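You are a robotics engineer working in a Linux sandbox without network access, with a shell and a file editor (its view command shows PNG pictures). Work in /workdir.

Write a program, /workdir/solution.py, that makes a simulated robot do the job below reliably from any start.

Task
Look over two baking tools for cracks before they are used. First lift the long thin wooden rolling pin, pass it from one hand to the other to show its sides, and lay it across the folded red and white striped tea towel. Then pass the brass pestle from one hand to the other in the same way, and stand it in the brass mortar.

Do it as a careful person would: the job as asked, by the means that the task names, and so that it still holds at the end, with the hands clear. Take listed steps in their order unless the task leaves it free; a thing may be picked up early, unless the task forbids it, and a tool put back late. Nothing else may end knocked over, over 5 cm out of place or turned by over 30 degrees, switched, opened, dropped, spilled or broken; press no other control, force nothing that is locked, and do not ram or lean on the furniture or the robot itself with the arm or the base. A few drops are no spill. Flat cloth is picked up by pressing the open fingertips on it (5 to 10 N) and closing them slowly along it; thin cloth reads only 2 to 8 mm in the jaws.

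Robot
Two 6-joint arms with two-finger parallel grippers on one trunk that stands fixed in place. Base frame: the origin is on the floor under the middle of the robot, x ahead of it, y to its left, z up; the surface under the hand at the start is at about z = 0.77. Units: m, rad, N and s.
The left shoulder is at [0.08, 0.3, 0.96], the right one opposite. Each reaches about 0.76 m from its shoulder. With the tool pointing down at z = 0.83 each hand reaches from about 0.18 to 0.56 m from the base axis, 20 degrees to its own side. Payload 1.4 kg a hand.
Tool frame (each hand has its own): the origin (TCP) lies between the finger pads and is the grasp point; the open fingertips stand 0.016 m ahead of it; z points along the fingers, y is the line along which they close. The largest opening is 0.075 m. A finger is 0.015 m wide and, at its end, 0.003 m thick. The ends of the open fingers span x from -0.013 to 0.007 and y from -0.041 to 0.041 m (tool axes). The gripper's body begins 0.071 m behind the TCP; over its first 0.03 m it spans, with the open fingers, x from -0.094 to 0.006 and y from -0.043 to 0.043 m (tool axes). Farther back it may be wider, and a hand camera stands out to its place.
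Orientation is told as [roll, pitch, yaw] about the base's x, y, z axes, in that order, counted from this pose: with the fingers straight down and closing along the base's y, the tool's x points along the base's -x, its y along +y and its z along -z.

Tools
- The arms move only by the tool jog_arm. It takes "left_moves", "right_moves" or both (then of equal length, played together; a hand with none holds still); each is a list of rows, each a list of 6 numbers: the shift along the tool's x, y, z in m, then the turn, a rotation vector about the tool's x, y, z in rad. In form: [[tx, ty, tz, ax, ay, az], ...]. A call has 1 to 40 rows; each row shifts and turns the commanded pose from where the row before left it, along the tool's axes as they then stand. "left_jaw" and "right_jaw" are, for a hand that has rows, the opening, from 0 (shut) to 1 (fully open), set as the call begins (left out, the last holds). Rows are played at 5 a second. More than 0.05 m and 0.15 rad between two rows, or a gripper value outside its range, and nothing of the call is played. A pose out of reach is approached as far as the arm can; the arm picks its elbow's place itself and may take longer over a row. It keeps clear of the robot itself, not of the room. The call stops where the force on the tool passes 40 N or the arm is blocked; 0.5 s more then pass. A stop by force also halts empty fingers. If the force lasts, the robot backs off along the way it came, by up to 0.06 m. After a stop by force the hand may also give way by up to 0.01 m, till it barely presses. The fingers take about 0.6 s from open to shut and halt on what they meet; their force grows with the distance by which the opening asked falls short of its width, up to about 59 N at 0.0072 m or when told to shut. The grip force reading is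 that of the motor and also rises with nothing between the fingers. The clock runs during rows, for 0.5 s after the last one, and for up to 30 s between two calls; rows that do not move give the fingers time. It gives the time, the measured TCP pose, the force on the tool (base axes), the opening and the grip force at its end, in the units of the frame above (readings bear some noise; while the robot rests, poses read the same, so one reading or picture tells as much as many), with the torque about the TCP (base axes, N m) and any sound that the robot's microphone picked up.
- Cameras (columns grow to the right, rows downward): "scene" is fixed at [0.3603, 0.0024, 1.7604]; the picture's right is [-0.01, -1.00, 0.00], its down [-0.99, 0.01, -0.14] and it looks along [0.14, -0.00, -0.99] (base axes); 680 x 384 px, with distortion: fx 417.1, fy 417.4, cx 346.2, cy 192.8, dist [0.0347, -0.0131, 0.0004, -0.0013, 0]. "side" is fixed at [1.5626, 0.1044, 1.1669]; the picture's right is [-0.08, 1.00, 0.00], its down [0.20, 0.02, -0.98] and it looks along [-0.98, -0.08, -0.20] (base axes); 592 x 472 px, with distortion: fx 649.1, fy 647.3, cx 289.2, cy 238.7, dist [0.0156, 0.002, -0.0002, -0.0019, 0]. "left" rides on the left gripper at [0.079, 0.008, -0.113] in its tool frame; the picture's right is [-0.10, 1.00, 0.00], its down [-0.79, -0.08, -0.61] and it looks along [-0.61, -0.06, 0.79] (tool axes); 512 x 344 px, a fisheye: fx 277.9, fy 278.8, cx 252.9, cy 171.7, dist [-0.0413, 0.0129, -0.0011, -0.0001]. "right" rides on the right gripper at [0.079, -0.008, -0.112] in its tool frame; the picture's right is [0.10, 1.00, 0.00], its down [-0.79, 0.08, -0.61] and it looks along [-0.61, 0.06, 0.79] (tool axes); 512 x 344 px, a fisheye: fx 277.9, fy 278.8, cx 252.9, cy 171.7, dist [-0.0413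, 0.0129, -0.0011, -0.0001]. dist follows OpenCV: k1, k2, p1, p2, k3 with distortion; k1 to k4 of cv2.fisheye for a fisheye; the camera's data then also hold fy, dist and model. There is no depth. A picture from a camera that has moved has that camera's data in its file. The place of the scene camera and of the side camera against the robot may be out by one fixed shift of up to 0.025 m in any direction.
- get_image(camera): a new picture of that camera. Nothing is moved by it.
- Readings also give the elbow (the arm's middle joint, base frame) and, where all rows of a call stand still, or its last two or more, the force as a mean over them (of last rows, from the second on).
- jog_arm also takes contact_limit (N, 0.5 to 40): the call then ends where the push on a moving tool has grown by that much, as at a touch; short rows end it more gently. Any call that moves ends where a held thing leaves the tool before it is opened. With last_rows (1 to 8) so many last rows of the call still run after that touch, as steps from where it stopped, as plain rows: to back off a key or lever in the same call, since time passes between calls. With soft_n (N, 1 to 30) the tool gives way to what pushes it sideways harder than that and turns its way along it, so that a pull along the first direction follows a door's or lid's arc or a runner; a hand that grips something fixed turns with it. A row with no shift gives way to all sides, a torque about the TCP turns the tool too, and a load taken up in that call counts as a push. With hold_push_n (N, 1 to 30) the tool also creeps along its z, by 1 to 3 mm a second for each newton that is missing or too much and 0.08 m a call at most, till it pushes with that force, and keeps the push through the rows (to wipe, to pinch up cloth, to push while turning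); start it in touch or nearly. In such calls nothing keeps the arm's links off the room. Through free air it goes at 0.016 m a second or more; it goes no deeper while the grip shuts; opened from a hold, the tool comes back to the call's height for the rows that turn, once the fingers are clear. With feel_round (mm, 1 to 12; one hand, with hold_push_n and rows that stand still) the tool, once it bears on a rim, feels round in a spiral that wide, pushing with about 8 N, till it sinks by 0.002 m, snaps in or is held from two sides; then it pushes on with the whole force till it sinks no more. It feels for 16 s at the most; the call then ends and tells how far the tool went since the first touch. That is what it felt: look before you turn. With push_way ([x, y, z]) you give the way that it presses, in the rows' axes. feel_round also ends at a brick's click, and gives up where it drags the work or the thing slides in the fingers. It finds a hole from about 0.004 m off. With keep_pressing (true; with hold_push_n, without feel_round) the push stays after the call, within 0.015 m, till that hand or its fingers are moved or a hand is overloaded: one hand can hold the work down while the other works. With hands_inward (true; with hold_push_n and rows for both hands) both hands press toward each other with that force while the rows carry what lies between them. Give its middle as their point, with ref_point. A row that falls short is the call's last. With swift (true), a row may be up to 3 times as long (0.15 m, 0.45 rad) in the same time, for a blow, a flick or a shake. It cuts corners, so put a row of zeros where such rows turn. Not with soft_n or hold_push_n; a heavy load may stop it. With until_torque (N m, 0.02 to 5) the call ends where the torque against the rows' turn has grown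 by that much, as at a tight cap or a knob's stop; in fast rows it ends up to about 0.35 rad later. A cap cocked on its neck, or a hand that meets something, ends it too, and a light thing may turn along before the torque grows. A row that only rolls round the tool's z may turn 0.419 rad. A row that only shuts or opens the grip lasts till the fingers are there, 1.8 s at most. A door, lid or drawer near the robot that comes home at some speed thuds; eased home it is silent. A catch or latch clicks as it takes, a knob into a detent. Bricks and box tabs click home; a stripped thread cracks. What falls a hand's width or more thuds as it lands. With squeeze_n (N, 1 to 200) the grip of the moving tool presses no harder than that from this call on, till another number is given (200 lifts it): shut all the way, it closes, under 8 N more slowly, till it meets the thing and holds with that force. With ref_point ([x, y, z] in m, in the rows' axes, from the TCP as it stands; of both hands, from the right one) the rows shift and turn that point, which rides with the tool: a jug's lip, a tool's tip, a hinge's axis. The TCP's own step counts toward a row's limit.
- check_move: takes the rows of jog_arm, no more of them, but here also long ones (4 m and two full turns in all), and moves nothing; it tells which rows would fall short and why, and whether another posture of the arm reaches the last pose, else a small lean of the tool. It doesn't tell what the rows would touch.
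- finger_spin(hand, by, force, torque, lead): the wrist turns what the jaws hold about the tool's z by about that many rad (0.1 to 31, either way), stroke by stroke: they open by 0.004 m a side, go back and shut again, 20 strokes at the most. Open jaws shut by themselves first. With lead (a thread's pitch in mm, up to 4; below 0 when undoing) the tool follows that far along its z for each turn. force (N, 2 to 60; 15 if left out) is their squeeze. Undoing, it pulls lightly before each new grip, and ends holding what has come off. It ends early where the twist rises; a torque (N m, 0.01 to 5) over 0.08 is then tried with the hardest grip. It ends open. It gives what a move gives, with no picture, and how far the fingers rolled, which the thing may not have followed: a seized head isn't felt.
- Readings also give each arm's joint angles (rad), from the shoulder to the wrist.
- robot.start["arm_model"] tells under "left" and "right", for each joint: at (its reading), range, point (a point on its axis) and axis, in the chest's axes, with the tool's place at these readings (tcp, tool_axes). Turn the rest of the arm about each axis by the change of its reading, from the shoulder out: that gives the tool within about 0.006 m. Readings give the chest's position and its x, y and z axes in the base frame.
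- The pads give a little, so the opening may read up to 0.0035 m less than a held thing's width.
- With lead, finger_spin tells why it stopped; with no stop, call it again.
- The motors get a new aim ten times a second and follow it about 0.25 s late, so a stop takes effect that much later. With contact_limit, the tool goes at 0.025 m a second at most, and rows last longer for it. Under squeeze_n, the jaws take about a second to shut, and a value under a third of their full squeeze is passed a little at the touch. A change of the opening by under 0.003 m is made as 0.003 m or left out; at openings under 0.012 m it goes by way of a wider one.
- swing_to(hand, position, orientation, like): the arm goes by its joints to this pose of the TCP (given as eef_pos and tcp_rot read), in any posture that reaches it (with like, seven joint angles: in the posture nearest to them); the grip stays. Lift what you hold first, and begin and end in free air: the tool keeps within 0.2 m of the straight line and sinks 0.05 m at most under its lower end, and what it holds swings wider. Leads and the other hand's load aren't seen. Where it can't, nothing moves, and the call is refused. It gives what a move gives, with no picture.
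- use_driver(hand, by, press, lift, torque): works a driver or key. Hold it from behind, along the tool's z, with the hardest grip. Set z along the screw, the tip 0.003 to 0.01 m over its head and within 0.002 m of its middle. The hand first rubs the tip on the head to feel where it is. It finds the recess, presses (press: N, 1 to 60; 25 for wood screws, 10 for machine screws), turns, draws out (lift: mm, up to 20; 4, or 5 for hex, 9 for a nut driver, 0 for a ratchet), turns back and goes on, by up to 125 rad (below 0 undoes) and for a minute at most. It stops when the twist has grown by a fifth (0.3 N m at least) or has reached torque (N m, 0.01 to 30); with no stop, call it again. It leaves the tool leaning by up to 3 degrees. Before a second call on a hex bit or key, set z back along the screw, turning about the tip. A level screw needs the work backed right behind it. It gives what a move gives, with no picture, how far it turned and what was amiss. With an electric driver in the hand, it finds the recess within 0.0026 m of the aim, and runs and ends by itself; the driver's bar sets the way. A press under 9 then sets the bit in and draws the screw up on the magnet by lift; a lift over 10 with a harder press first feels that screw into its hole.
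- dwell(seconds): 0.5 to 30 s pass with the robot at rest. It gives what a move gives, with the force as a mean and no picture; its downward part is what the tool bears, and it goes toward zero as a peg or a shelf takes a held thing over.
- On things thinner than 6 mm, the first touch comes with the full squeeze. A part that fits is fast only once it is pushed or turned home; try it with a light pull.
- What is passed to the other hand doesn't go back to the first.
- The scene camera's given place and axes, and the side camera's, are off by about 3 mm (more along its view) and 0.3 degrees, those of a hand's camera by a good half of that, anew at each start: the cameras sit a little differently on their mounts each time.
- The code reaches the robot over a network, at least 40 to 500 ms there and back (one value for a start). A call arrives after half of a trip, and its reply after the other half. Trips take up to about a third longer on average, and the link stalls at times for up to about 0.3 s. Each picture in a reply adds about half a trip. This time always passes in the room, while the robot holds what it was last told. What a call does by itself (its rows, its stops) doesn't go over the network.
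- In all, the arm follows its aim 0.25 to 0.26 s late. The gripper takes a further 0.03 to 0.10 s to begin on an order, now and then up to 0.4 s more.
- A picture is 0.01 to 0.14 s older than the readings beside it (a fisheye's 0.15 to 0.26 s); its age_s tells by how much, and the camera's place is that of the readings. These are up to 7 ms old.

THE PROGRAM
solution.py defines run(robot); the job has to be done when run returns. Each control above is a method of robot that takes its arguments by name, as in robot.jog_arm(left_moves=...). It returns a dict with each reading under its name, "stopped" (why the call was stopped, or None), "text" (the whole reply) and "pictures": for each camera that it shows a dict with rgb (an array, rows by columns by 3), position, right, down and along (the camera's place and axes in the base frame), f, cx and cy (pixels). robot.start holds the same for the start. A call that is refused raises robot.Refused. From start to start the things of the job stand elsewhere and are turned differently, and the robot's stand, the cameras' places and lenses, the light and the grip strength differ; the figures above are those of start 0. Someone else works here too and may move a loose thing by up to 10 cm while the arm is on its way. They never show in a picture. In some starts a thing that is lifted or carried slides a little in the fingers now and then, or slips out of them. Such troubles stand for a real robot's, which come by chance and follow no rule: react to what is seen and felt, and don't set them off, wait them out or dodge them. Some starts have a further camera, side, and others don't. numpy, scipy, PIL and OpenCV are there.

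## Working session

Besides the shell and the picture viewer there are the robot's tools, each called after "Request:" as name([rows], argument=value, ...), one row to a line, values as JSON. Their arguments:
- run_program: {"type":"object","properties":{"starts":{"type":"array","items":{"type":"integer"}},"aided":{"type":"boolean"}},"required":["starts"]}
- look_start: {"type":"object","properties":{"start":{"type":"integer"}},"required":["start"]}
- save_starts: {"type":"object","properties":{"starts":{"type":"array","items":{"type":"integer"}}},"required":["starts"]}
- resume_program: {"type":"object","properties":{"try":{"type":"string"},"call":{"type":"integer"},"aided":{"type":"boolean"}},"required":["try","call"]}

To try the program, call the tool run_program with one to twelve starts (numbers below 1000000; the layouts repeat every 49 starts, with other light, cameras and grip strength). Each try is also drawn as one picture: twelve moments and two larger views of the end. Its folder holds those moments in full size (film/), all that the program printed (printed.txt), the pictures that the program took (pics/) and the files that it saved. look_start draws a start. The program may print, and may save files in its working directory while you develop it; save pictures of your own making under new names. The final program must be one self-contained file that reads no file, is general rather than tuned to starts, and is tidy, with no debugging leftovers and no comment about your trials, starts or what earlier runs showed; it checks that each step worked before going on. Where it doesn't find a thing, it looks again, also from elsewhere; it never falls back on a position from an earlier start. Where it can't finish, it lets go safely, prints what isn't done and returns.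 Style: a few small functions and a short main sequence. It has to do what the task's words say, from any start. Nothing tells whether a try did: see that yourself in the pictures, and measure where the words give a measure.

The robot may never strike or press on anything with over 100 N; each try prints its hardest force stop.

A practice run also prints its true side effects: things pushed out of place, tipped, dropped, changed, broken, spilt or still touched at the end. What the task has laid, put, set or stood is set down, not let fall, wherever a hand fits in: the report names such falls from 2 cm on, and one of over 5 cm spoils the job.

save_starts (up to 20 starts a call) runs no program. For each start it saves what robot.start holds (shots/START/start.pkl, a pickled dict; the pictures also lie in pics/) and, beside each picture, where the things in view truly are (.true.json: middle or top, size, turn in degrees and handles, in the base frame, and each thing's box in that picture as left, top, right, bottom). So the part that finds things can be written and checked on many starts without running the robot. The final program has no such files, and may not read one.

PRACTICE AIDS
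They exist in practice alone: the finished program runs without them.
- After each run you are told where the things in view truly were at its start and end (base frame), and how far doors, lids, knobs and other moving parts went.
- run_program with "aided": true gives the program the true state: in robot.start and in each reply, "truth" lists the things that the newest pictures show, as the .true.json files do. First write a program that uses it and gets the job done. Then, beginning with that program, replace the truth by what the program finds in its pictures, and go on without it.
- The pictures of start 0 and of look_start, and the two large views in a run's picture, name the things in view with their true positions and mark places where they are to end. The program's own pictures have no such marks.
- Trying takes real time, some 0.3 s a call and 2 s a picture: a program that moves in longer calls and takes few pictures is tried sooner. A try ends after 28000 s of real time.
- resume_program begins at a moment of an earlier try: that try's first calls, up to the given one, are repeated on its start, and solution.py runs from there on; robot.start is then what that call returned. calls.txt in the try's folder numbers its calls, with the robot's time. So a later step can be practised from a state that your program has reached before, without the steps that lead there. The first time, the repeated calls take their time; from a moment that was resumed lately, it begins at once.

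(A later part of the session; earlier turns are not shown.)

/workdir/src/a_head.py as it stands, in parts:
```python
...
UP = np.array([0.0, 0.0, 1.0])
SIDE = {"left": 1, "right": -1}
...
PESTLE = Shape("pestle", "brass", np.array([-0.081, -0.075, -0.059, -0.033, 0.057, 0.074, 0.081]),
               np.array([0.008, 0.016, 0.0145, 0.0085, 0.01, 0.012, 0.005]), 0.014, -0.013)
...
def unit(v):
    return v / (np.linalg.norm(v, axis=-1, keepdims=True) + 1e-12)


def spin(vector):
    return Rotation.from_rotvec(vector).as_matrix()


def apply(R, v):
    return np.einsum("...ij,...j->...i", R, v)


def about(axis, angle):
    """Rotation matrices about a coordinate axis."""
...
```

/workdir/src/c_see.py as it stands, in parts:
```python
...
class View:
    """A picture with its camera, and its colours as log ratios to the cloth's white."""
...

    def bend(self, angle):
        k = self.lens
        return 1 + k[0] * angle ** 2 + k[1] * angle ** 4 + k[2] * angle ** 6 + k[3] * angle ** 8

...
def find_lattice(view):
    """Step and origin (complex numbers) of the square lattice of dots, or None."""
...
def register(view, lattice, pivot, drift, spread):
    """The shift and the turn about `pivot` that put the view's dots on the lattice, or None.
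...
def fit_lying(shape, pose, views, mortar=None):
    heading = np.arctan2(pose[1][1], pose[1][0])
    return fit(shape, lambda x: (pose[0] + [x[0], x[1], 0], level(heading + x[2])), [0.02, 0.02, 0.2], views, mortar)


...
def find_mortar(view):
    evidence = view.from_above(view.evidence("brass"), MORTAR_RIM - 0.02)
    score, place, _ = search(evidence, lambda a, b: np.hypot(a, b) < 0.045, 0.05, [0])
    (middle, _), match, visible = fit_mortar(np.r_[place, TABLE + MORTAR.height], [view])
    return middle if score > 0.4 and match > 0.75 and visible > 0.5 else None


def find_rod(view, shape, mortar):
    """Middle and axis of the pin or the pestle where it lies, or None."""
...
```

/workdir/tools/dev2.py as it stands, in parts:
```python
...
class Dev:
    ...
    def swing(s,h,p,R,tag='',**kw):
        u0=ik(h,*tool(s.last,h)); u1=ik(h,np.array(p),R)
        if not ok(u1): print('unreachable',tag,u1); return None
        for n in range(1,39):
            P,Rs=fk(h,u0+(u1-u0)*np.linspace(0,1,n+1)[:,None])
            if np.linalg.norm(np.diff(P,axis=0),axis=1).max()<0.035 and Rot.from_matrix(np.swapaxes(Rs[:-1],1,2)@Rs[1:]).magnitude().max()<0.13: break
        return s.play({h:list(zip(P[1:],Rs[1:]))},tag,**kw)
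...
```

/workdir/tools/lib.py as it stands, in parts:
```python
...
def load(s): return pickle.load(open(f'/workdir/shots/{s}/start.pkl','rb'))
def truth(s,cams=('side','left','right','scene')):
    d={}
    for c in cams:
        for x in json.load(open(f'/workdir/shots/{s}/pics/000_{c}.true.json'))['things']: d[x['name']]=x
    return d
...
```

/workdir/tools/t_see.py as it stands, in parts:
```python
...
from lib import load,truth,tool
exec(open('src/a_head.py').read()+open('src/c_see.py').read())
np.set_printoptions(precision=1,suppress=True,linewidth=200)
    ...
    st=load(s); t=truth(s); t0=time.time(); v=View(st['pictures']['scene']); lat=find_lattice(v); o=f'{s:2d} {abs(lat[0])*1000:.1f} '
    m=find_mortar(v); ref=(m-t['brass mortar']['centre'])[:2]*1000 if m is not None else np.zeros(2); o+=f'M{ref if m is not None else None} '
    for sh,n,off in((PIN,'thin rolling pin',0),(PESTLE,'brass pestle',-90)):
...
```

View /workdir/view/m.png

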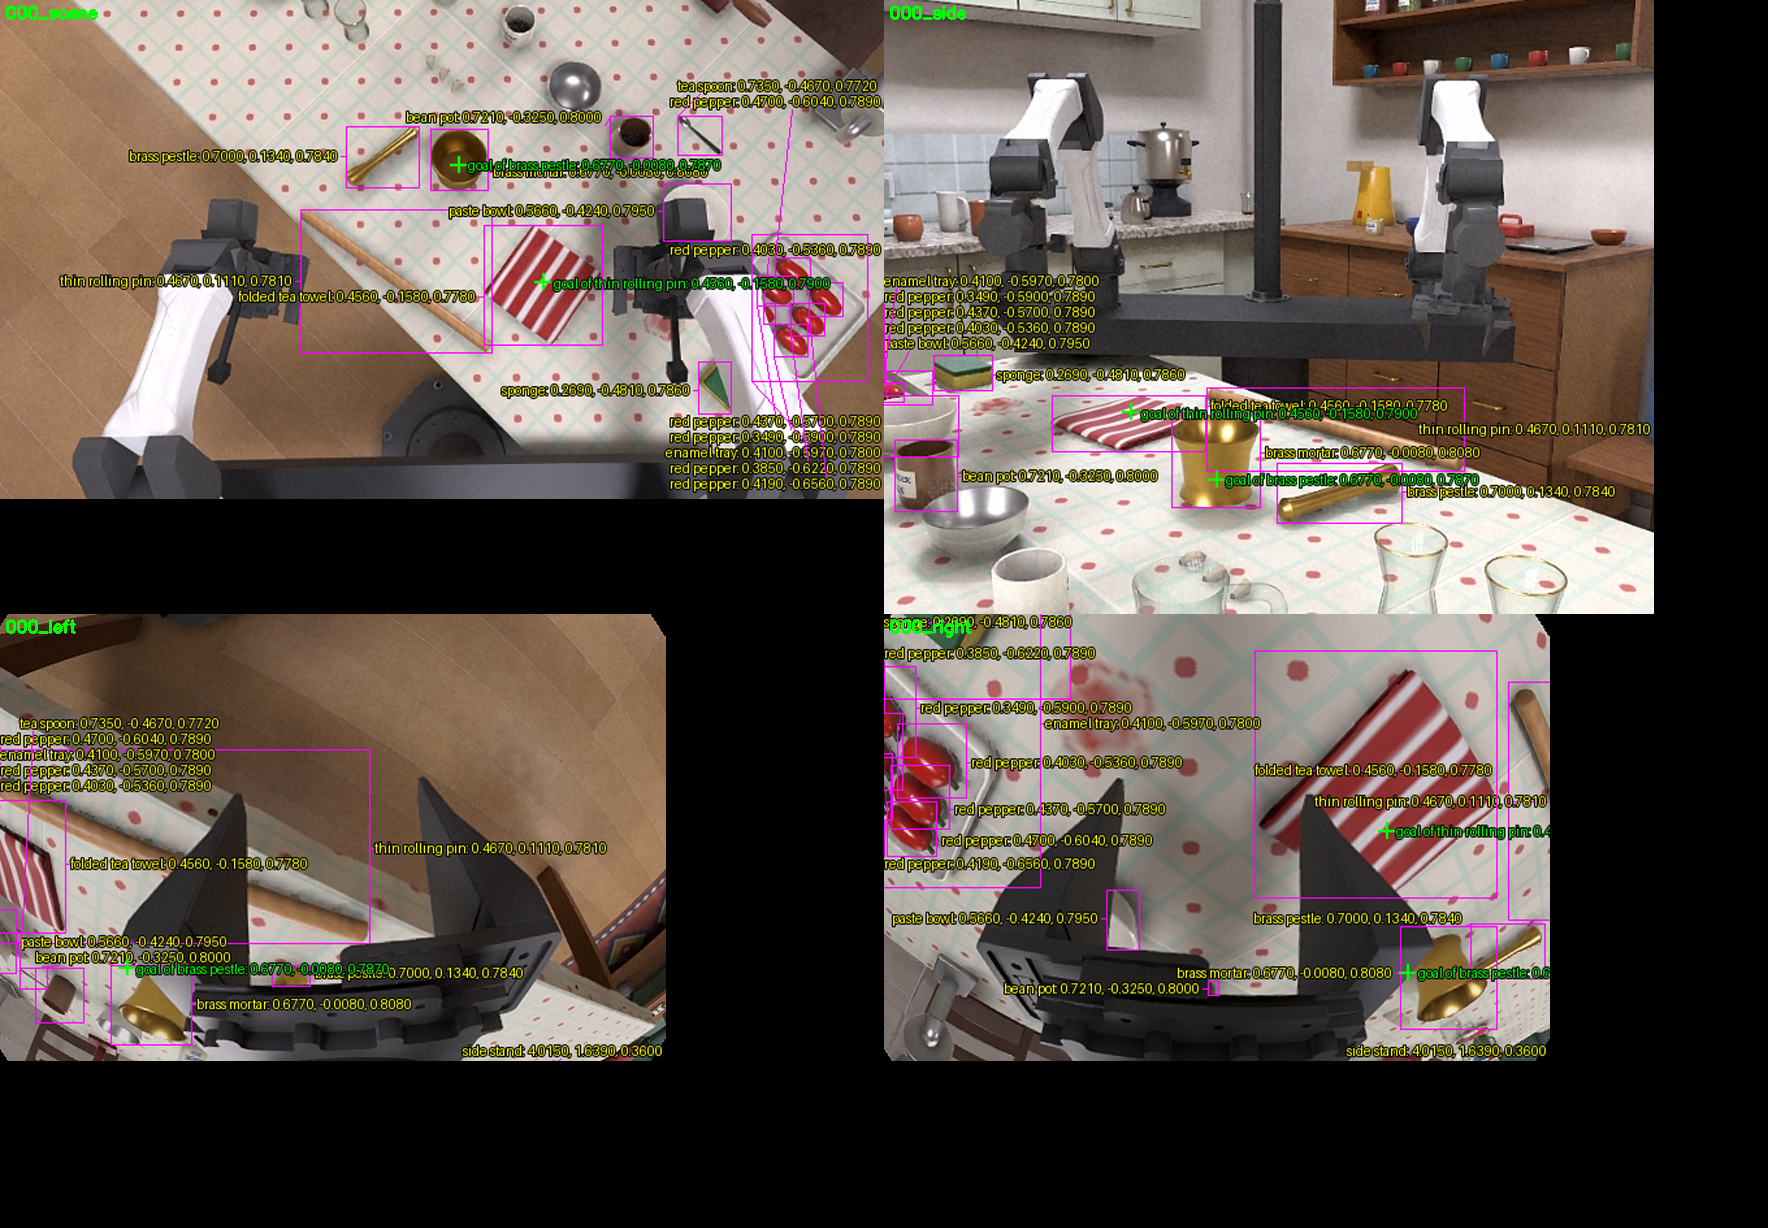

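```bash
cd /workdir; cat tools/carve.py; ls runs/005_start17 runs/005_start17/film; python - <<'E'
import pickle
L=pickle.load(open('runs/005_start17/log.pkl','rb'))
for tag,r,_ in L[:4]:
    print(tag,list(r.keys()))
print(L[1][1]['text'])
print(L[1][1].get('truth',[None])[:2] if isinstance(L[1][1].get('truth'),list) else type(L[1][1].get('truth')))
E
```

```text
import sys; sys.path.insert(0,'tools')
from err2 import *
res=0.003
xs=np.arange(-0.15,0.12,res); ys=np.arange(-0.11,0.11,res); zs=np.arange(-0.22,0.04,res)
V=np.stack(np.meshgrid(xs,ys,zs,indexing='ij'),-1).reshape(-1,3)
for hand in ['right']:
  miss=np.zeros(len(V)); cnt=0
  for run in ['runs/005_start17','runs/005_start35']:
    D=pickle.load(open(run+'/cal.pkl','rb')); L=pickle.load(open(f'{run}/log.pkl','rb'))
    for h,u,p,R,t,last in D:
        if h!=hand: continue
        for t2,r,l2 in L:
            if t2.startswith('pic') and l2['time']==last['time']:
                c,pic=list(r['pictures'].items())[0]
                if c not in('scene',): continue
                im=pic['rgb'].astype(float); dark=((im.max(2)<135)&(im[...,0]<im[...,2]*1.25+8))|(im[...,2]>im[...,0]*1.03)
                dark=cv2.morphologyEx(dark.astype(np.uint8),cv2.MORPH_CLOSE,np.ones((3,3)))
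                uv=np.round(project(pic,p+V@R.T)).astype(int); ins=(uv>=0).all(1)&(uv[:,0]<im.shape[1])&(uv[:,1]<im.shape[0])
                uv=uv[ins]; cloth=(im.min(2)>120)&(dark==0)|((im[...,0]>im[...,2]*1.3)&(im[...,0]>70))
                arm=(im.min(2)>170)&(im[...,2]>=im[...,0]*0.985)
                miss[ins]+=(cloth&~arm)[uv[:,1],uv[:,0]]; cnt+=1
  occ=(miss<=3).reshape(len(xs),len(ys),len(zs)); np.save('view/occ.npy',occ); print(cnt,occ.sum())
import matplotlib; matplotlib.use('Agg'); import matplotlib.pyplot as plt
f,a=plt.subplots(2,4,figsize=(18,9)); a=a.ravel()
a[0].imshow(occ.sum(1).T,extent=[xs[0],xs[-1],zs[-1],zs[0]]); a[0].set_title('x-z')
a[1].imshow(occ.sum(0).T,extent=[ys[0],ys[-1],zs[-1],zs[0]]); a[1].set_title('y-z')
for k,z in enumerate([-0.02,-0.04,-0.058,-0.076,-0.1,-0.13]):
    a[k+2].imshow(occ[:,:,np.argmin(abs(zs-z))].T,extent=[xs[0],xs[-1],ys[-1],ys[0]]); a[k+2].set_title(f'z={z}')
for b in a: b.grid(alpha=.3)
plt.tight_layout(); plt.savefig('view/a.png',dpi=90)
runs/005_start17:
cal.pkl
calls.txt
film
film.png
log.pkl
pics
printed.txt
solution.py

runs/005_start17/film:
00_0s.png
01_16s.png
02_31s.png
03_44s.png
04_56s.png
05_69s.png
06_87s.png
07_102s.png
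08_123s.png
09_148s.png
10_173s.png
11_194s.png
start ['stopped', 'text', 'time', 'left_eef_pos', 'left_tcp_rot', 'left_force', 'left_ft_torque', 'left_finger_gap', 'left_gripper_force', 'left_joint angles', 'left_elbow', 'right_eef_pos', 'right_tcp_rot', 'right_force', 'right_ft_torque', 'right_finger_gap', 'right_gripper_force', 'right_joint angles', 'right_elbow', 'chest position', 'chest axes', 'truth', 'pictures', 'arm_model']
1 ['stopped', 'text', 'time', 'left_eef_pos', 'left_tcp_rot', 'left_force', 'left_mean force', 'left_ft_torque', 'left_finger_gap', 'left_gripper_force', 'left_joint angles', 'left_elbow', 'right_eef_pos', 'right_tcp_rot', 'right_force', 'right_mean force', 'right_ft_torque', 'right_finger_gap', 'right_gripper_force', 'right_joint angles', 'right_elbow', "right joints allow a turn about the tool's z of", 'chest position', 'chest axes', 'truth', 'pictures']
pic  ['stopped', 'text', 'taken', 'truth', 'pictures']
pic  ['stopped', 'text', 'taken', 'truth', 'pictures']
time: 3.6
left_eef_pos: [0.3962, 0.3031, 0.8858]
left_tcp_rot: [0.005, 0.001, 0.002]
left_force: [0.3, 0.1, 0.7]
left_mean force: [0.02, -0.22, 0.37]
left_ft_torque: [0.01, 0.02, -0.01]
left_finger_gap: 0.075
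left_gripper_force: 0.1
left_joint angles: [-0.005, 0.466, 0.0, 1.627, 1.051, 1.576, -0.003]
left_elbow: [0.198, 0.301, 1.1958]
right_eef_pos: [0.5093, -0.2342, 0.926]
right_tcp_rot: [-0.602, -0.571, 0.944]
right_force: [4.1, 0.1, 0.5]
right_mean force: [4.01, 0.8, -0.25]
right_ft_torque: [0.05, 0.05, 0.01]
right_finger_gap: 0.075
right_gripper_force: 0.1
right_joint angles: [0.253, 0.223, 0.0, 1.997, 0.129, 1.724, -0.574]
right_elbow: [0.1362, -0.2798, 1.217]
right joints allow a turn about the tool's z of: [2.618, -1.396]
chest position: [-0.0001, -0.0001, 0.9601]
chest axes: [[1.0, 0.0, 0.0], [0.0, 1.0, 0.0], [0.0, 0.0, 1.0]]
[{'name': 'thin rolling pin', 'centre': [0.479, -0.111, 0.781], 'size': [0.42, 0.022, 0.022], 'yaw': 83.0, 'tilt': 0, 'foot_top_z': [0.77, 0.792]}, {'name': 'folded tea towel', 'centre': [0.64, -0.261, 0.778], 'size': [0.158, 0.164, 0.017], 'yaw': 83.0, 'tilt': 0, 'foot_top_z': [0.77, 0.787]}]
```

View /workdir/view/c0.png

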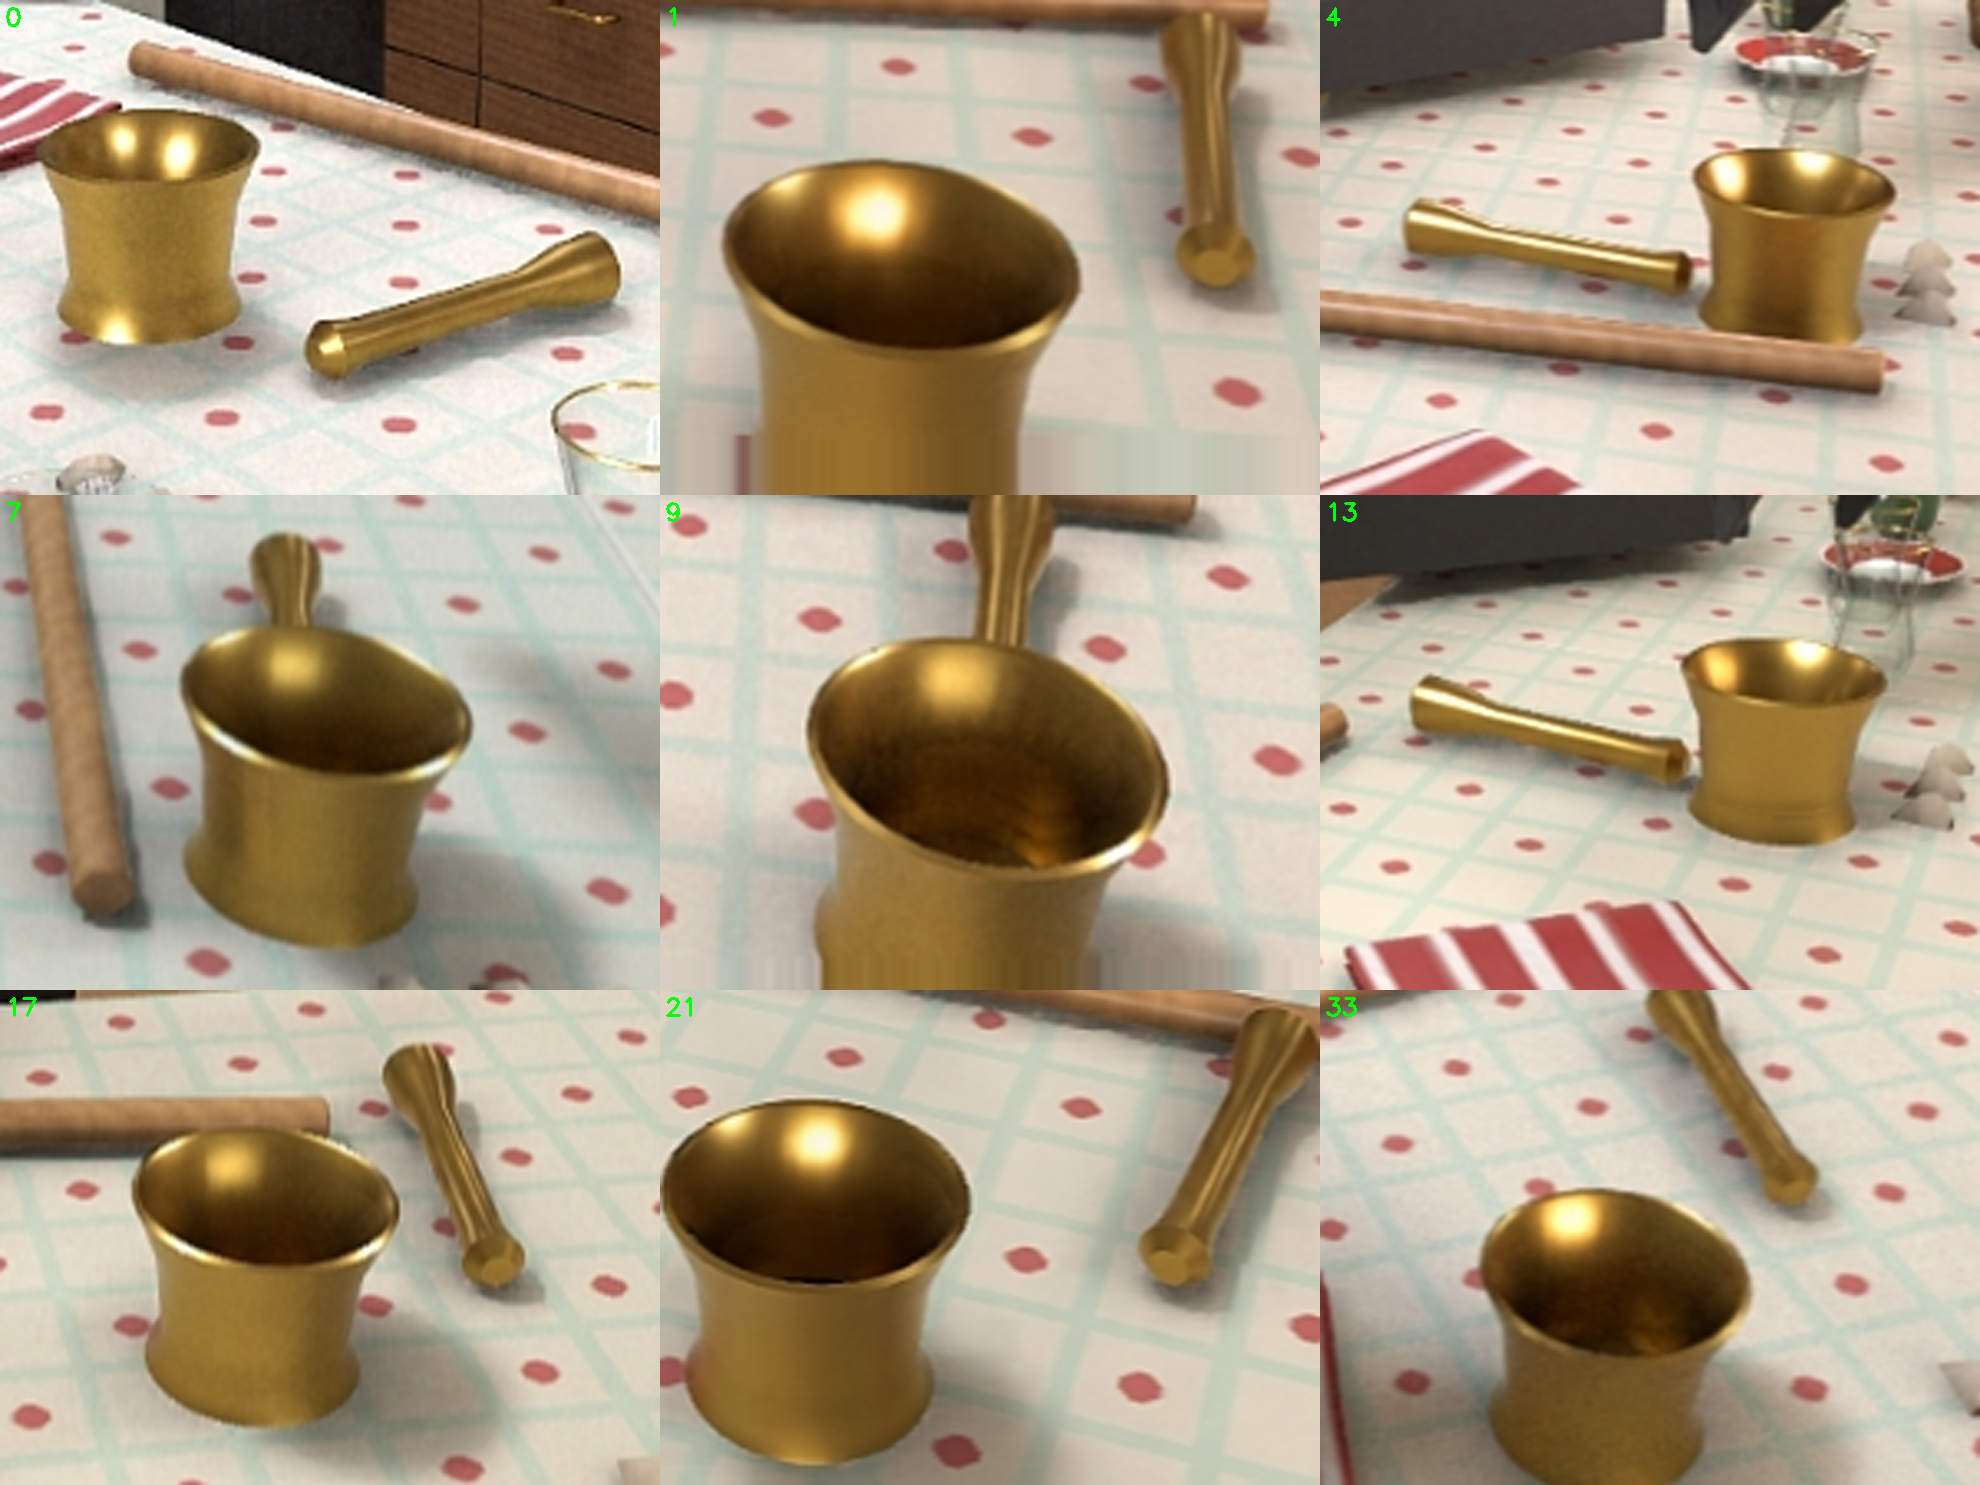

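```bash
cd /workdir; cat > src/b_kin.py <<'E'
# ---------------------------------------------------------------- the arms

LIMITS = np.array([[-2.5, -1.535, 0.035, -1.535, -1.535, -2.059], [2.5, 2.059, 3.054, 1.535, 1.535, 2.059]])
JOINT_AXES = (2, 1, 1, 1, 0, 2)
LINKS = np.array([[0.02, 0, 0], [0, 0, 0.264], [-0.06, 0, 0.245], [0, 0, 0.074], [0, 0, 0], [0.044, 0, 0.1664]])


class Arm:
    """An arm's geometry. Its joints read with offsets and its root is shifted; both are learnt."""

    def __init__(self, hand):
        self.hand, self.root = hand, np.array([0.06, 0.3 * SIDE[hand], 0.96])
        self.error, self.fixes = np.zeros(9), []
        self.joints, self.gap = np.zeros(6), 0.075

    def chain(self, joints, error):
        """The far end and the axes of each link."""
        place, axes, frames = self.root + error[6:], np.eye(3), []
        for axis, link, angle in zip(JOINT_AXES, LINKS, np.moveaxis(joints + error[:6], -1, 0)):
            axes = axes @ about(axis, angle)
            place = place + axes @ link
            frames.append((place, axes))
        return frames

    def tool(self, joints=None):
        return self.chain(self.joints if joints is None else joints, self.error)[-1]

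    def as_read(self, joints):
        return self.chain(joints, np.zeros(9))[-1]

    def reach(self, place, axes):
        """Joint readings for tool poses; NaN where the arm is too short."""
        x, y, z = np.moveaxis(place - axes @ LINKS[5] - self.root - self.error[6:], -1, 0)
        yaw = np.arctan2(y, x)
        hand = about(2, -yaw) @ axes
        pitch = np.arctan2(hand[..., 0, 2], hand[..., 2, 2]) % (2 * np.pi)
        out = np.hypot(x, y) - LINKS[0, 0] - LINKS[3, 2] * np.sin(pitch)
        up = z - LINKS[3, 2] * np.cos(pitch)
        upper, fore = np.linalg.norm(LINKS[1:3], axis=1)
        with np.errstate(invalid="ignore"):
            bend = np.arccos((out ** 2 + up ** 2 - upper ** 2 - fore ** 2) / (2 * upper * fore))
        shoulder = np.arctan2(out, up) - np.arctan2(fore * np.sin(bend), upper + fore * np.cos(bend))
        elbow = bend - np.arctan2(LINKS[2, 0], LINKS[2, 2])
        swivel, roll = -np.arcsin(hand[..., 1, 2].clip(-1, 1)), np.arctan2(hand[..., 1, 0], hand[..., 1, 1])
        return np.stack([yaw, shoulder, elbow, pitch - shoulder - elbow, swivel, roll], -1) - self.error[:6]

    def read(self, reply):
        q, sign = reply[self.hand + "_joint angles"], -SIDE[self.hand]
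        self.joints = np.array([sign * q[0], q[1], q[3], q[4], sign * (q[5] - np.pi / 2), sign * q[6]])
        self.gap = reply[self.hand + "_finger_gap"]

    def correct(self, view):
        """Carry this hand's view from where the camera is read to be to where it is."""
        (read, read_axes), (place, axes) = self.as_read(self.joints), self.tool()
        view.carry(read, place - read, axes @ read_axes.T)

    def learn(self, place, axes):
        """Take in a true pose of the tool at the present joints; the newest counts most."""
        self.fixes.append((self.joints, place, axes))
        joints, places, turns = map(np.array, zip(*self.fixes))
        weights = np.r_[np.full(len(joints) - 1, 0.3), 1][:, None]

        def misses(error):
            p, R = self.chain(joints, error)[-1]
            twist = Rotation.from_matrix(R @ np.swapaxes(turns, 1, 2)).as_rotvec()
            return np.r_[(weights * np.c_[(p - places) / 0.001, twist / 0.004]).ravel(),
                         error / [0.03, 0.03, 0.03, 0.05, 0.05, 0.05, 0.02, 0.02, 0.012]]

        self.error = least_squares(misses, self.error, x_scale=0.01).x


def frame(axis, hint):
    across = unit(hint - axis * np.sum(hint * axis, -1, keepdims=True))
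    return np.stack([np.broadcast_to(axis, across.shape), across, np.cross(axis, across)], -1)


def grip_at(station, lean, way, depth):
    """Middle and axis, in the tool's frame, of a rod held at `station` with the fingers leaning
    along it; `way` tells which end lies on the camera's side."""
    axis = np.asarray(way)[..., None] * about(1, lean)[..., 0] * -1
    return np.asarray(depth)[..., None] * UP - np.asarray(station)[..., None] * axis, axis


def holding(grip, pose, roll):
    """Tool poses that hold a rod at `pose` by `grip`, rolled about the rod by `roll`."""
    outer = frame(pose[1], np.cross(UP + [1e-3, 0, 0], pose[1]))
    axes = outer @ about(0, roll) @ np.swapaxes(frame(grip[1], np.array([0.0, 1, 0])), -1, -2)
    return pose[0] - apply(axes, grip[0]), axes


def carried(grip, tool):
    return tool[0] + apply(tool[1], grip[0]), apply(tool[1], grip[1])


def in_hand(pose, tool):
    return (pose[0] - tool[0]) @ tool[1], pose[1] @ tool[1]


E
python - <<'E'
import re
p='/workdir/src/c_see.py'; s=open(p).read()
s=s.replace('''    def bend(self, angle):''','''    def carry(self, pivot, shift, turn):
        self.place, self.axes = pivot + shift + turn @ (self.place - pivot), turn @ self.axes

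    def bend(self, angle):''')
open(p,'w').write(s)
E
cat > tools/dev3.py <<'E'
import sys,pickle,time
exec(''.join(open('/workdir/src/'+f).read() for f in ('a_head.py','b_kin.py','c_see.py')))
np.set_printoptions(precision=3,suppress=True,linewidth=220)
DOWN=np.diag([-1.,1,-1])
def ori(yaw,pitch,roll=0,side=0):
    return Rotation.from_euler('ZYX',[yaw,-pitch,side],degrees=True).as_matrix()@DOWN@Rotation.from_euler('z',roll,degrees=True).as_matrix()
def rv(R): return np.degrees(Rotation.from_matrix(R).as_rotvec())
class Rig:
    def __init__(s,robot):
        s.robot=robot; s.arms={h:Arm(h) for h in SIDE}; s.log=[]; s.take(robot.start,'start'); s.T={}
        s.note(robot.start)
        s.scene=View(robot.start['pictures']['scene']); s.lat=find_lattice(s.scene)
        s.mortar=find_mortar(s.scene); s.shift=np.r_[(s.mortar-s.T['brass mortar']['centre'])[:2],0]
        for h in SIDE: s.fix(h,robot.start['pictures'][h])
    def note(s,r):
        if not hasattr(s,'T'): s.T={}
        for x in r.get('truth',[]): s.T[x['name']]=x
    def take(s,r,tag):
        s.last=r; s.log.append((tag,r,{h:(a.joints,a.error) for h,a in s.arms.items()})); s.note(r)
        for a in s.arms.values(): a.read(r)
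    def fix(s,h,pic):
        a=s.arms[h]; v=View(pic); a.correct(v); p,R=a.tool()
        r=register(v,s.lat,p,np.zeros(3),0.05 if len(a.fixes)<2 else 0.02)
        if r is None: print('  no fix',h); return v
        print('  fix',h,(r[0]*1000).round(1),rv(r[1]).round(2)); v.carry(p,*r); a.learn(p+r[0],r[1]@R); return v
    def pic(s,c,tag=''):
        r=s.robot.get_image(camera=c); s.log.append(('pic '+tag,r,{h:(a.joints,a.error) for h,a in s.arms.items()})); s.note(r); p=r['pictures'][c]
        return s.fix(c,p) if c in SIDE else View(p)
    def play(s,h,path,tag='',still=0,quiet=False,**kw):
        a=s.arms[h]; P,R=a.as_read(np.vstack([a.joints,path])); back=np.swapaxes(R[:-1],1,2)
        rows=np.c_[apply(back,np.diff(P,axis=0)),Rotation.from_matrix(back@R[1:]).as_rotvec()].tolist()+[[0.]*6]*still
        r=s.robot.jog_arm(**{h+'_moves':rows},**kw); s.take(r,tag); p,Q=a.tool(); p1,Q1=a.tool(path[-1])
        x=[l for l in r['text'].split('\n') if not l.startswith(('time','left_','right_','chest')) and 'joints allow' not in l]
        if not quiet: print(f"{tag} t={r['time']:.1f} {h[0]} p={p} e={((p-p1)*1000).round(1)} er={rv(Q@Q1.T).round(1)} F={r.get(h+'_mean force',r[h+'_force'])} T={r[h+'_ft_torque']} gap={r[h+'_finger_gap']} g={r[h+'_gripper_force']}",r['stopped'] or '',x or '')
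        return r
    def swing(s,h,p,R,tag='',**kw):
        a=s.arms[h]; u=a.reach(np.array(p),R)
        if not ((u>LIMITS[0])&(u<LIMITS[1])).all(): print('unreachable',tag,u); raise Trouble
        for n in range(1,39):
            path=a.joints+(u-a.joints)*np.linspace(0,1,n+1)[:,None]; P,Q=a.as_read(path)
            if np.linalg.norm(np.diff(P,axis=0),axis=1).max()<0.035 and Rotation.from_matrix(np.swapaxes(Q[:-1],1,2)@Q[1:]).magnitude().max()<0.13: break
        return s.play(h,path[1:],tag,**kw)
    def line(s,h,p,R=None,tag='',step=0.02,**kw):
        a=s.arms[h]; p0,R0=a.tool(); R=R0 if R is None else R; w=Rotation.from_matrix(R@R0.T).as_rotvec(); p=np.array(p)
        n=int(max(1,np.ceil(np.linalg.norm(p-p0)/step),np.ceil(np.linalg.norm(w)/0.1))); t=np.arange(1,n+1)[:,None]/n
        path=a.reach(p0+(p-p0)*t,spin(w*t)@R0)
        if not np.isfinite(path).all(): print('unreachable',tag); raise Trouble
        return s.play(h,path,tag,**kw)
    def jaw(s,h,v,tag='jaw',**kw): return s.play(h,s.arms[h].joints[None],tag,**{h+'_jaw':v},**kw)
    def tr(s,n):
        x=s.T[n]; return f"   [{n[-6:]} {np.array(x['centre'])+s.shift} yaw {x['yaw']} tilt {x['tilt']}]"
    def save(s): pickle.dump(s.log,open('log.pkl','wb'))
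E
cat > solution.py <<'E'
import sys; sys.path.insert(0,'/workdir/tools')
from dev3 import *
def best(a,grip,pose):
    c=[]
    for way in (1,-1):
        for roll in (0,np.pi):
            g=grip_at(grip[0],grip[1],way,grip[2]); p,R=holding(g,pose,roll); u=a.reach(p,R)
            if R[2,2]<-0.3 and ((u>LIMITS[0])&(u<LIMITS[1])).all(): c.append((abs(u[5]),g,p,R))
    return min(c,key=lambda x:x[0])[1:]
def run(robot):
    d=Rig(robot); L=d.arms['left']; N='brass pestle'
    try:
        d.swing('left',[0.45,0.15,0.95],ori(-20,20),'look',still=2); v=d.pic('left')
        pose=find_rod(d.scene,PESTLE,d.mortar); print(pose,d.tr(N))
        g,p,R=best(L,(-0.013,np.radians(35),0.003),pose)
        d.swing('left',p-0.06*R[:,2]+[0,0,0.01],R,'hover',still=2,left_jaw=0.8); v=d.pic('left')
        pose,m,vis=fit_lying(PESTLE,pose,[v],d.mortar); print(pose,m,vis)
        g,p,R=best(L,(-0.013,np.radians(35),0.003),pose); print('goal',p)
        d.line('left',p+[0,0,0.015],R,'near',still=1)
        for k in range(8):
            d.line('left',L.tool()[0]+[0,0,-0.004],None,'step',still=3)
        d.pic('left')
        for k in range(4):
            d.line('left',L.tool()[0]+[0,0,0.004],None,'stepup',still=3)
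        d.line('left',p+[0,0,0.03],R,'up',still=1)
        d.line('left',p+[0,0,0.02],R,'near',still=1)
        d.line('left',p+[0,0,-0.015],R,'touch',step=0.004,contact_limit=5)
        d.jaw('left',0,still=3); print(d.tr(N))
        d.line('left',L.tool()[0]+[-0.01,0,0.08],None,'lift',still=3); d.pic('left'); print(d.tr(N))
        d.jaw('left',0,still=6); d.pic('side'); print(d.tr(N))
        for sq in (30,20,12,8,5):
            d.jaw('left',0,f'sq{sq}',still=4,squeeze_n=sq); print(d.tr(N))
        d.pic('left'); d.pic('side')
    finally: d.save()
E
python - <<'E'
import sys; sys.path.insert(0,'/workdir/tools')
from lib import *
for s in range(49):
    t=truth(s); print(s,t['thin rolling pin']['centre'][:2],t['thin rolling pin']['yaw'],t['brass pestle']['centre'][:2],t['brass pestle']['yaw'],t['brass mortar']['centre'][:2],t['folded tea towel']['centre'][:2],'side' in load(s)['pictures'])
E
```

```text
0 [0.467, 0.111] 54.0 [0.7, 0.134] 45.0 [0.677, -0.008] [0.456, -0.158] True
1 [0.5, 0.03] -132.0 [0.7, 0.063] 45.0 [0.746, -0.152] [0.486, -0.233] True
2 [0.465, 0.03] 45.0 [0.63, 0.063] 45.0 [0.705, -0.041] [0.549, -0.226] True
3 [0.536, 0.03] 45.0 [0.701, 0.063] 45.0 [0.732, -0.117] [0.543, -0.157] True
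4 [0.48, 0.039] -133.0 [0.432, 0.135] 135.0 [0.536, 0.21] [0.66, -0.07] True
5 [0.501, -0.006] 45.0 [0.665, 0.028] 45.0 [0.714, -0.165] [0.508, -0.219] True
6 [0.538, -0.052] 122.0 [0.7, 0.063] 45.0 [0.776, -0.041] [0.467, -0.264] True
7 [0.399, 0.144] 0.0 [0.45, 0.24] 90.0 [0.577, 0.22] [0.543, -0.176] True
8 [0.409, 0.042] 50.0 [0.594, 0.028] 45.0 [0.67, -0.076] [0.501, -0.246] True
9 [0.492, 0.017] 43.0 [0.665, 0.028] 45.0 [0.741, -0.076] [0.549, -0.19] True
10 [0.515, 0.04] 44.0 [0.665, 0.028] 45.0 [0.653, -0.128] [0.464, -0.266] True
11 [0.477, 0.059] 41.0 [0.665, 0.028] 45.0 [0.741, -0.076] [0.474, -0.281] True
12 [0.421, 0.071] -142.0 [0.594, 0.028] 45.0 [0.666, -0.173] [0.458, -0.202] True
13 [0.483, -0.142] 123.0 [0.432, 0.135] 135.0 [0.536, 0.21] [0.697, 0.017] True
14 [0.536, -0.13] -26.0 [0.432, 0.135] 135.0 [0.536, 0.21] [0.671, 0.026] True
15 [0.536, 0.03] 45.0 [0.701, 0.063] 45.0 [0.776, -0.041] [0.479, -0.263] True
16 [0.419, 0.02] -135.0 [0.665, 0.028] 45.0 [0.711, -0.17] [0.477, -0.207] True
17 [0.479, -0.111] 83.0 [0.55, 0.14] 90.0 [0.656, 0.021] [0.64, -0.261] True
18 [0.549, -0.027] 136.0 [0.7, 0.134] 45.0 [0.65, 0.028] [0.45, -0.198] True
19 [0.457, 0.025] 37.0 [0.63, -0.007] 45.0 [0.607, -0.151] [0.486, -0.311] True
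20 [0.471, 0.093] -141.0 [0.7, 0.134] 45.0 [0.666, 0.016] [0.492, -0.228] True
21 [0.458, 0.1] 90.0 [0.551, 0.24] 90.0 [0.712, 0.124] [0.625, -0.157] True
22 [0.501, 0.065] 45.0 [0.665, 0.098] 45.0 [0.725, -0.113] [0.496, -0.268] True
23 [0.438, 0.057] 47.0 [0.665, 0.099] 45.0 [0.687, -0.105] [0.455, -0.269] True
24 [0.463, 0.046] -130.0 [0.665, 0.028] 45.0 [0.747, -0.187] [0.585, -0.302] True
25 [0.479, 0.086] -134.0 [0.63, 0.063] 45.0 [0.571, -0.046] [0.47, -0.238] True
26 [0.458, 0.1] 90.0 [0.551, 0.24] 90.0 [0.701, 0.106] [0.605, -0.088] True
27 [0.554, 0.098] 45.0 [0.7, 0.063] 45.0 [0.676, -0.072] [0.529, -0.225] True
28 [0.519, 0.15] 46.0 [0.7, 0.134] 45.0 [0.745, -0.055] [0.472, -0.205] True
29 [0.491, 0.134] 40.0 [0.7, 0.134] 45.0 [0.657, -0.028] [0.453, -0.185] True
30 [0.552, 0.088] -133.0 [0.7, 0.063] 45.0 [0.69, -0.139] [0.469, -0.227] True
31 [0.427, 0.006] -146.0 [0.63, -0.007] 45.0 [0.705, -0.111] [0.547, -0.336] True
32 [0.405, 0.141] 57.0 [0.594, 0.099] 45.0 [0.67, -0.005] [0.395, -0.129] True
33 [0.467, 0.054] -125.0 [0.63, -0.007] 45.0 [0.643, -0.232] [0.49, -0.319] True
34 [0.566, 0.068] -142.0 [0.7, -0.007] 45.0 [0.639, -0.115] [0.459, -0.349] True
35 [0.458, 0.0] 90.0 [0.551, 0.14] 90.0 [0.756, 0.004] [0.631, -0.274] True
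36 [0.474, -0.106] 135.0 [0.432, 0.135] 135.0 [0.536, 0.21] [0.696, 0.054] True
37 [0.52, 0.019] -136.0 [0.7, -0.007] 45.0 [0.677, -0.136] [0.455, -0.318] True
38 [0.501, -0.006] 45.0 [0.665, 0.028] 45.0 [0.741, -0.076] [0.584, -0.231] True
39 [0.4, 0.003] 76.0 [0.665, 0.099] 45.0 [0.677, -0.085] [0.51, -0.234] True
40 [0.541, -0.018] 133.0 [0.665, 0.099] 45.0 [0.741, -0.005] [0.47, -0.155] True
41 [0.397, 0.035] 41.0 [0.63, 0.063] 45.0 [0.688, -0.146] [0.496, -0.202] True
42 [0.482, 0.044] 55.0 [0.665, 0.028] 45.0 [0.741, -0.076] [0.56, -0.283] True
43 [0.458, 0.0] 90.0 [0.551, 0.14] 90.0 [0.677, 0.12] [0.608, -0.21] True
44 [0.457, 0.042] -103.0 [0.7, 0.134] 45.0 [0.728, -0.04] [0.585, -0.199] True
45 [0.501, 0.065] 45.0 [0.665, 0.098] 45.0 [0.741, -0.005] [0.585, -0.085] True
46 [0.422, 0.07] 36.0 [0.7, 0.134] 45.0 [0.709, -0.06] [0.531, -0.185] True
47 [0.465, 0.03] 45.0 [0.63, 0.063] 45.0 [0.686, -0.132] [0.492, -0.222] True
48 [0.558, -0.081] -36.0 [0.665, 0.028] 45.0 [0.741, -0.076] [0.507, -0.317] True
```

Request:
run_program(starts=[17], aided=true)

```text
start 17: the program ran to its end; ended at 56 s after 33 calls; force stops 0; side effects: none; picture: runs/006_start17/film.png
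truly, at the start (base frame, m): thin rolling pin middle [0.479, -0.111, 0.781], turned 83.0 degrees; folded tea towel middle [0.64, -0.261, 0.778], turned 83.0 degrees; brass pestle middle [0.55, 0.14, 0.784], turned 90.0 degrees; brass mortar middle [0.656, 0.021, 0.808], turned -176.0 degrees; tea glass middle [0.69, 0.35, 0.813], turned 90.0 degrees; tea glass middle [0.67, 0.44, 0.813], turned 90.0 degrees; garlic clove middle [0.748, 0.211, 0.777], turned -150.0 degrees; tea saucer middle [0.67, 0.56, 0.778], turned 124.0 degrees; garlic clove middle [0.748, 0.176, 0.777], turned -170.0 degrees; garlic clove middle [0.749, 0.142, 0.777], turned 170.0 degrees; sponge middle [0.68, -0.6, 0.786]
truly, at the end (base frame, m): thin rolling pin middle [0.479, -0.111, 0.781], turned 83.0 degrees; folded tea towel middle [0.64, -0.261, 0.778], turned 83.0 degrees; brass pestle middle [0.567, 0.141, 0.785], turned 86.0 degrees; brass mortar middle [0.656, 0.021, 0.808], turned -176.0 degrees; garlic clove middle [0.749, 0.142, 0.777], turned 170.0 degrees; garlic clove middle [0.748, 0.176, 0.777], turned -170.0 degrees; garlic clove middle [0.748, 0.211, 0.777], turned -150.0 degrees; tea glass middle [0.69, 0.35, 0.813], turned 90.0 degrees; tea glass middle [0.67, 0.44, 0.813], turned 90.0 degrees; juice jug middle [0.851, 0.301, 0.815], turned 150.0 degrees; ground coffee pot middle [0.91, 0.13, 0.795], turned -90.0 degrees; small steel bowl middle [0.89, -0.03, 0.79], turned 90.0 degrees; sponge middle [0.68, -0.6, 0.786]
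5] e=[ -4.4   2.3 -21.4] er=[0.4 1.3 0.1] F=[-0.2, -0.1, -3.9] T=[0.01, -0.06, -0.07] gap=0.0599 g=0.1  
near t=34.5 l p=[0.528 0.153 0.811] e=[ 1.4 -0.6  5. ] er=[-0.2 -0.6  0.1] F=[1.1, -0.5, -2.0] T=[-0.03, 0.04, 0.01] gap=0.0599 g=0.3  
touch t=37.1 l p=[0.53  0.153 0.799] e=[ 3.5 -0.2 27.7] er=[-0.4 -1.1  0.2] F=[-2.1, 0.4, 0.1] T=[-0.03, -0.02, 0.02] gap=0.0599 g=0.0 stopped in row 8 (left hand): the force on the tool changed by as much as was asked; the commanded pose now lies on the row's line, as far along as the tool got ["stopped in row 8 (left hand): the force on the tool changed by as much as was asked; the commanded pose now lies on the row's line, as far along as the tool got"]
jaw t=39.2 l p=[0.528 0.153 0.799] e=[-1.6 -0.5  0.1] er=[ 0.2  0.5 -0.1] F=[-0.01, -0.03, -0.43] T=[-0.01, -0.08, -0.05] gap=0.0176 g=58.3  
   [pestle [0.538 0.152 0.784] yaw 90.0 tilt 91]
lift t=41.7 l p=[0.507 0.158 0.86 ] e=[-11.    4.8 -19.2] er=[ 1.   3.  -0.1] F=[0.09, 1.04, -5.87] T=[-0.04, -0.05, -0.07] gap=0.0176 g=58.0  
  fix left [-0.3  1.2 -1.6] [0.16 0.11 0.28]
   [pestle [0.516 0.158 0.844] yaw 107.0 tilt 94]
jaw t=44.8 l p=[0.507 0.158 0.859] e=[0. 0. 0.] er=[0. 0. 0.] F=[0.01, 0.9, -4.98] T=[-0.02, -0.06, -0.04] gap=0.0176 g=57.7  
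   [pestle [0.516 0.158 0.844] yaw 107.0 tilt 94]
sq30 t=47.4 l p=[0.507 0.159 0.859] e=[-0.   0.3  0.2] er=[0.1 0.  0.2] F=[-1.44, 1.46, -4.77] T=[-0.01, -0.08, -0.03] gap=0.0179 g=30.2  
   [pestle [0.516 0.158 0.844] yaw 107.0 tilt 94]
sq20 t=49.3 l p=[0.507 0.158 0.859] e=[-0.3 -0.9  0. ] er=[ 0.   0.  -0.1] F=[0.84, 0.34, -4.85] T=[-0.02, -0.04, -0.03] gap=0.0182 g=17.9  
   [pestle [0.516 0.158 0.845] yaw 107.0 tilt 94]
sq12 t=51.2 l p=[0.507 0.158 0.859] e=[0. 0. 0.] er=[0. 0. 0.] F=[-1.16, 0.99, -4.8] T=[-0.05, -0.06, -0.02] gap=0.0182 g=12.2  
   [pestle [0.516 0.158 0.845] yaw 107.0 tilt 94]
sq8 t=53.1 l p=[0.506 0.158 0.859] e=[-0.4  0.2 -0.2] er=[0.  0.1 0. ] F=[-0.58, 0.68, -5.03] T=[-0.05, -0.08, -0.03] gap=0.0182 g=11.6  
   [pestle [0.516 0.157 0.845] yaw 107.0 tilt 94]
sq5 t=54.5 l p=[0.513 0.155 0.87 ] e=[ 7.  -2.6 10.7] er=[-0.7 -1.8 -0. ] F=[-0.24, 0.74, -4.06] T=[-0.01, 0.07, -0.06] gap=0.0171 g=0.1 stopped in row 4 (left hand): the held thing left the tool; the commanded pose is now the measured one ['stopped in row 4 (left hand): the held thing left the tool; the commanded pose is now the measured one']
   [pestle [0.555 0.153 0.785] yaw 86.0 tilt 91]
  fix left [ 0.6 -0.6  1.2] [-0.06 -0.35  0.04]
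```

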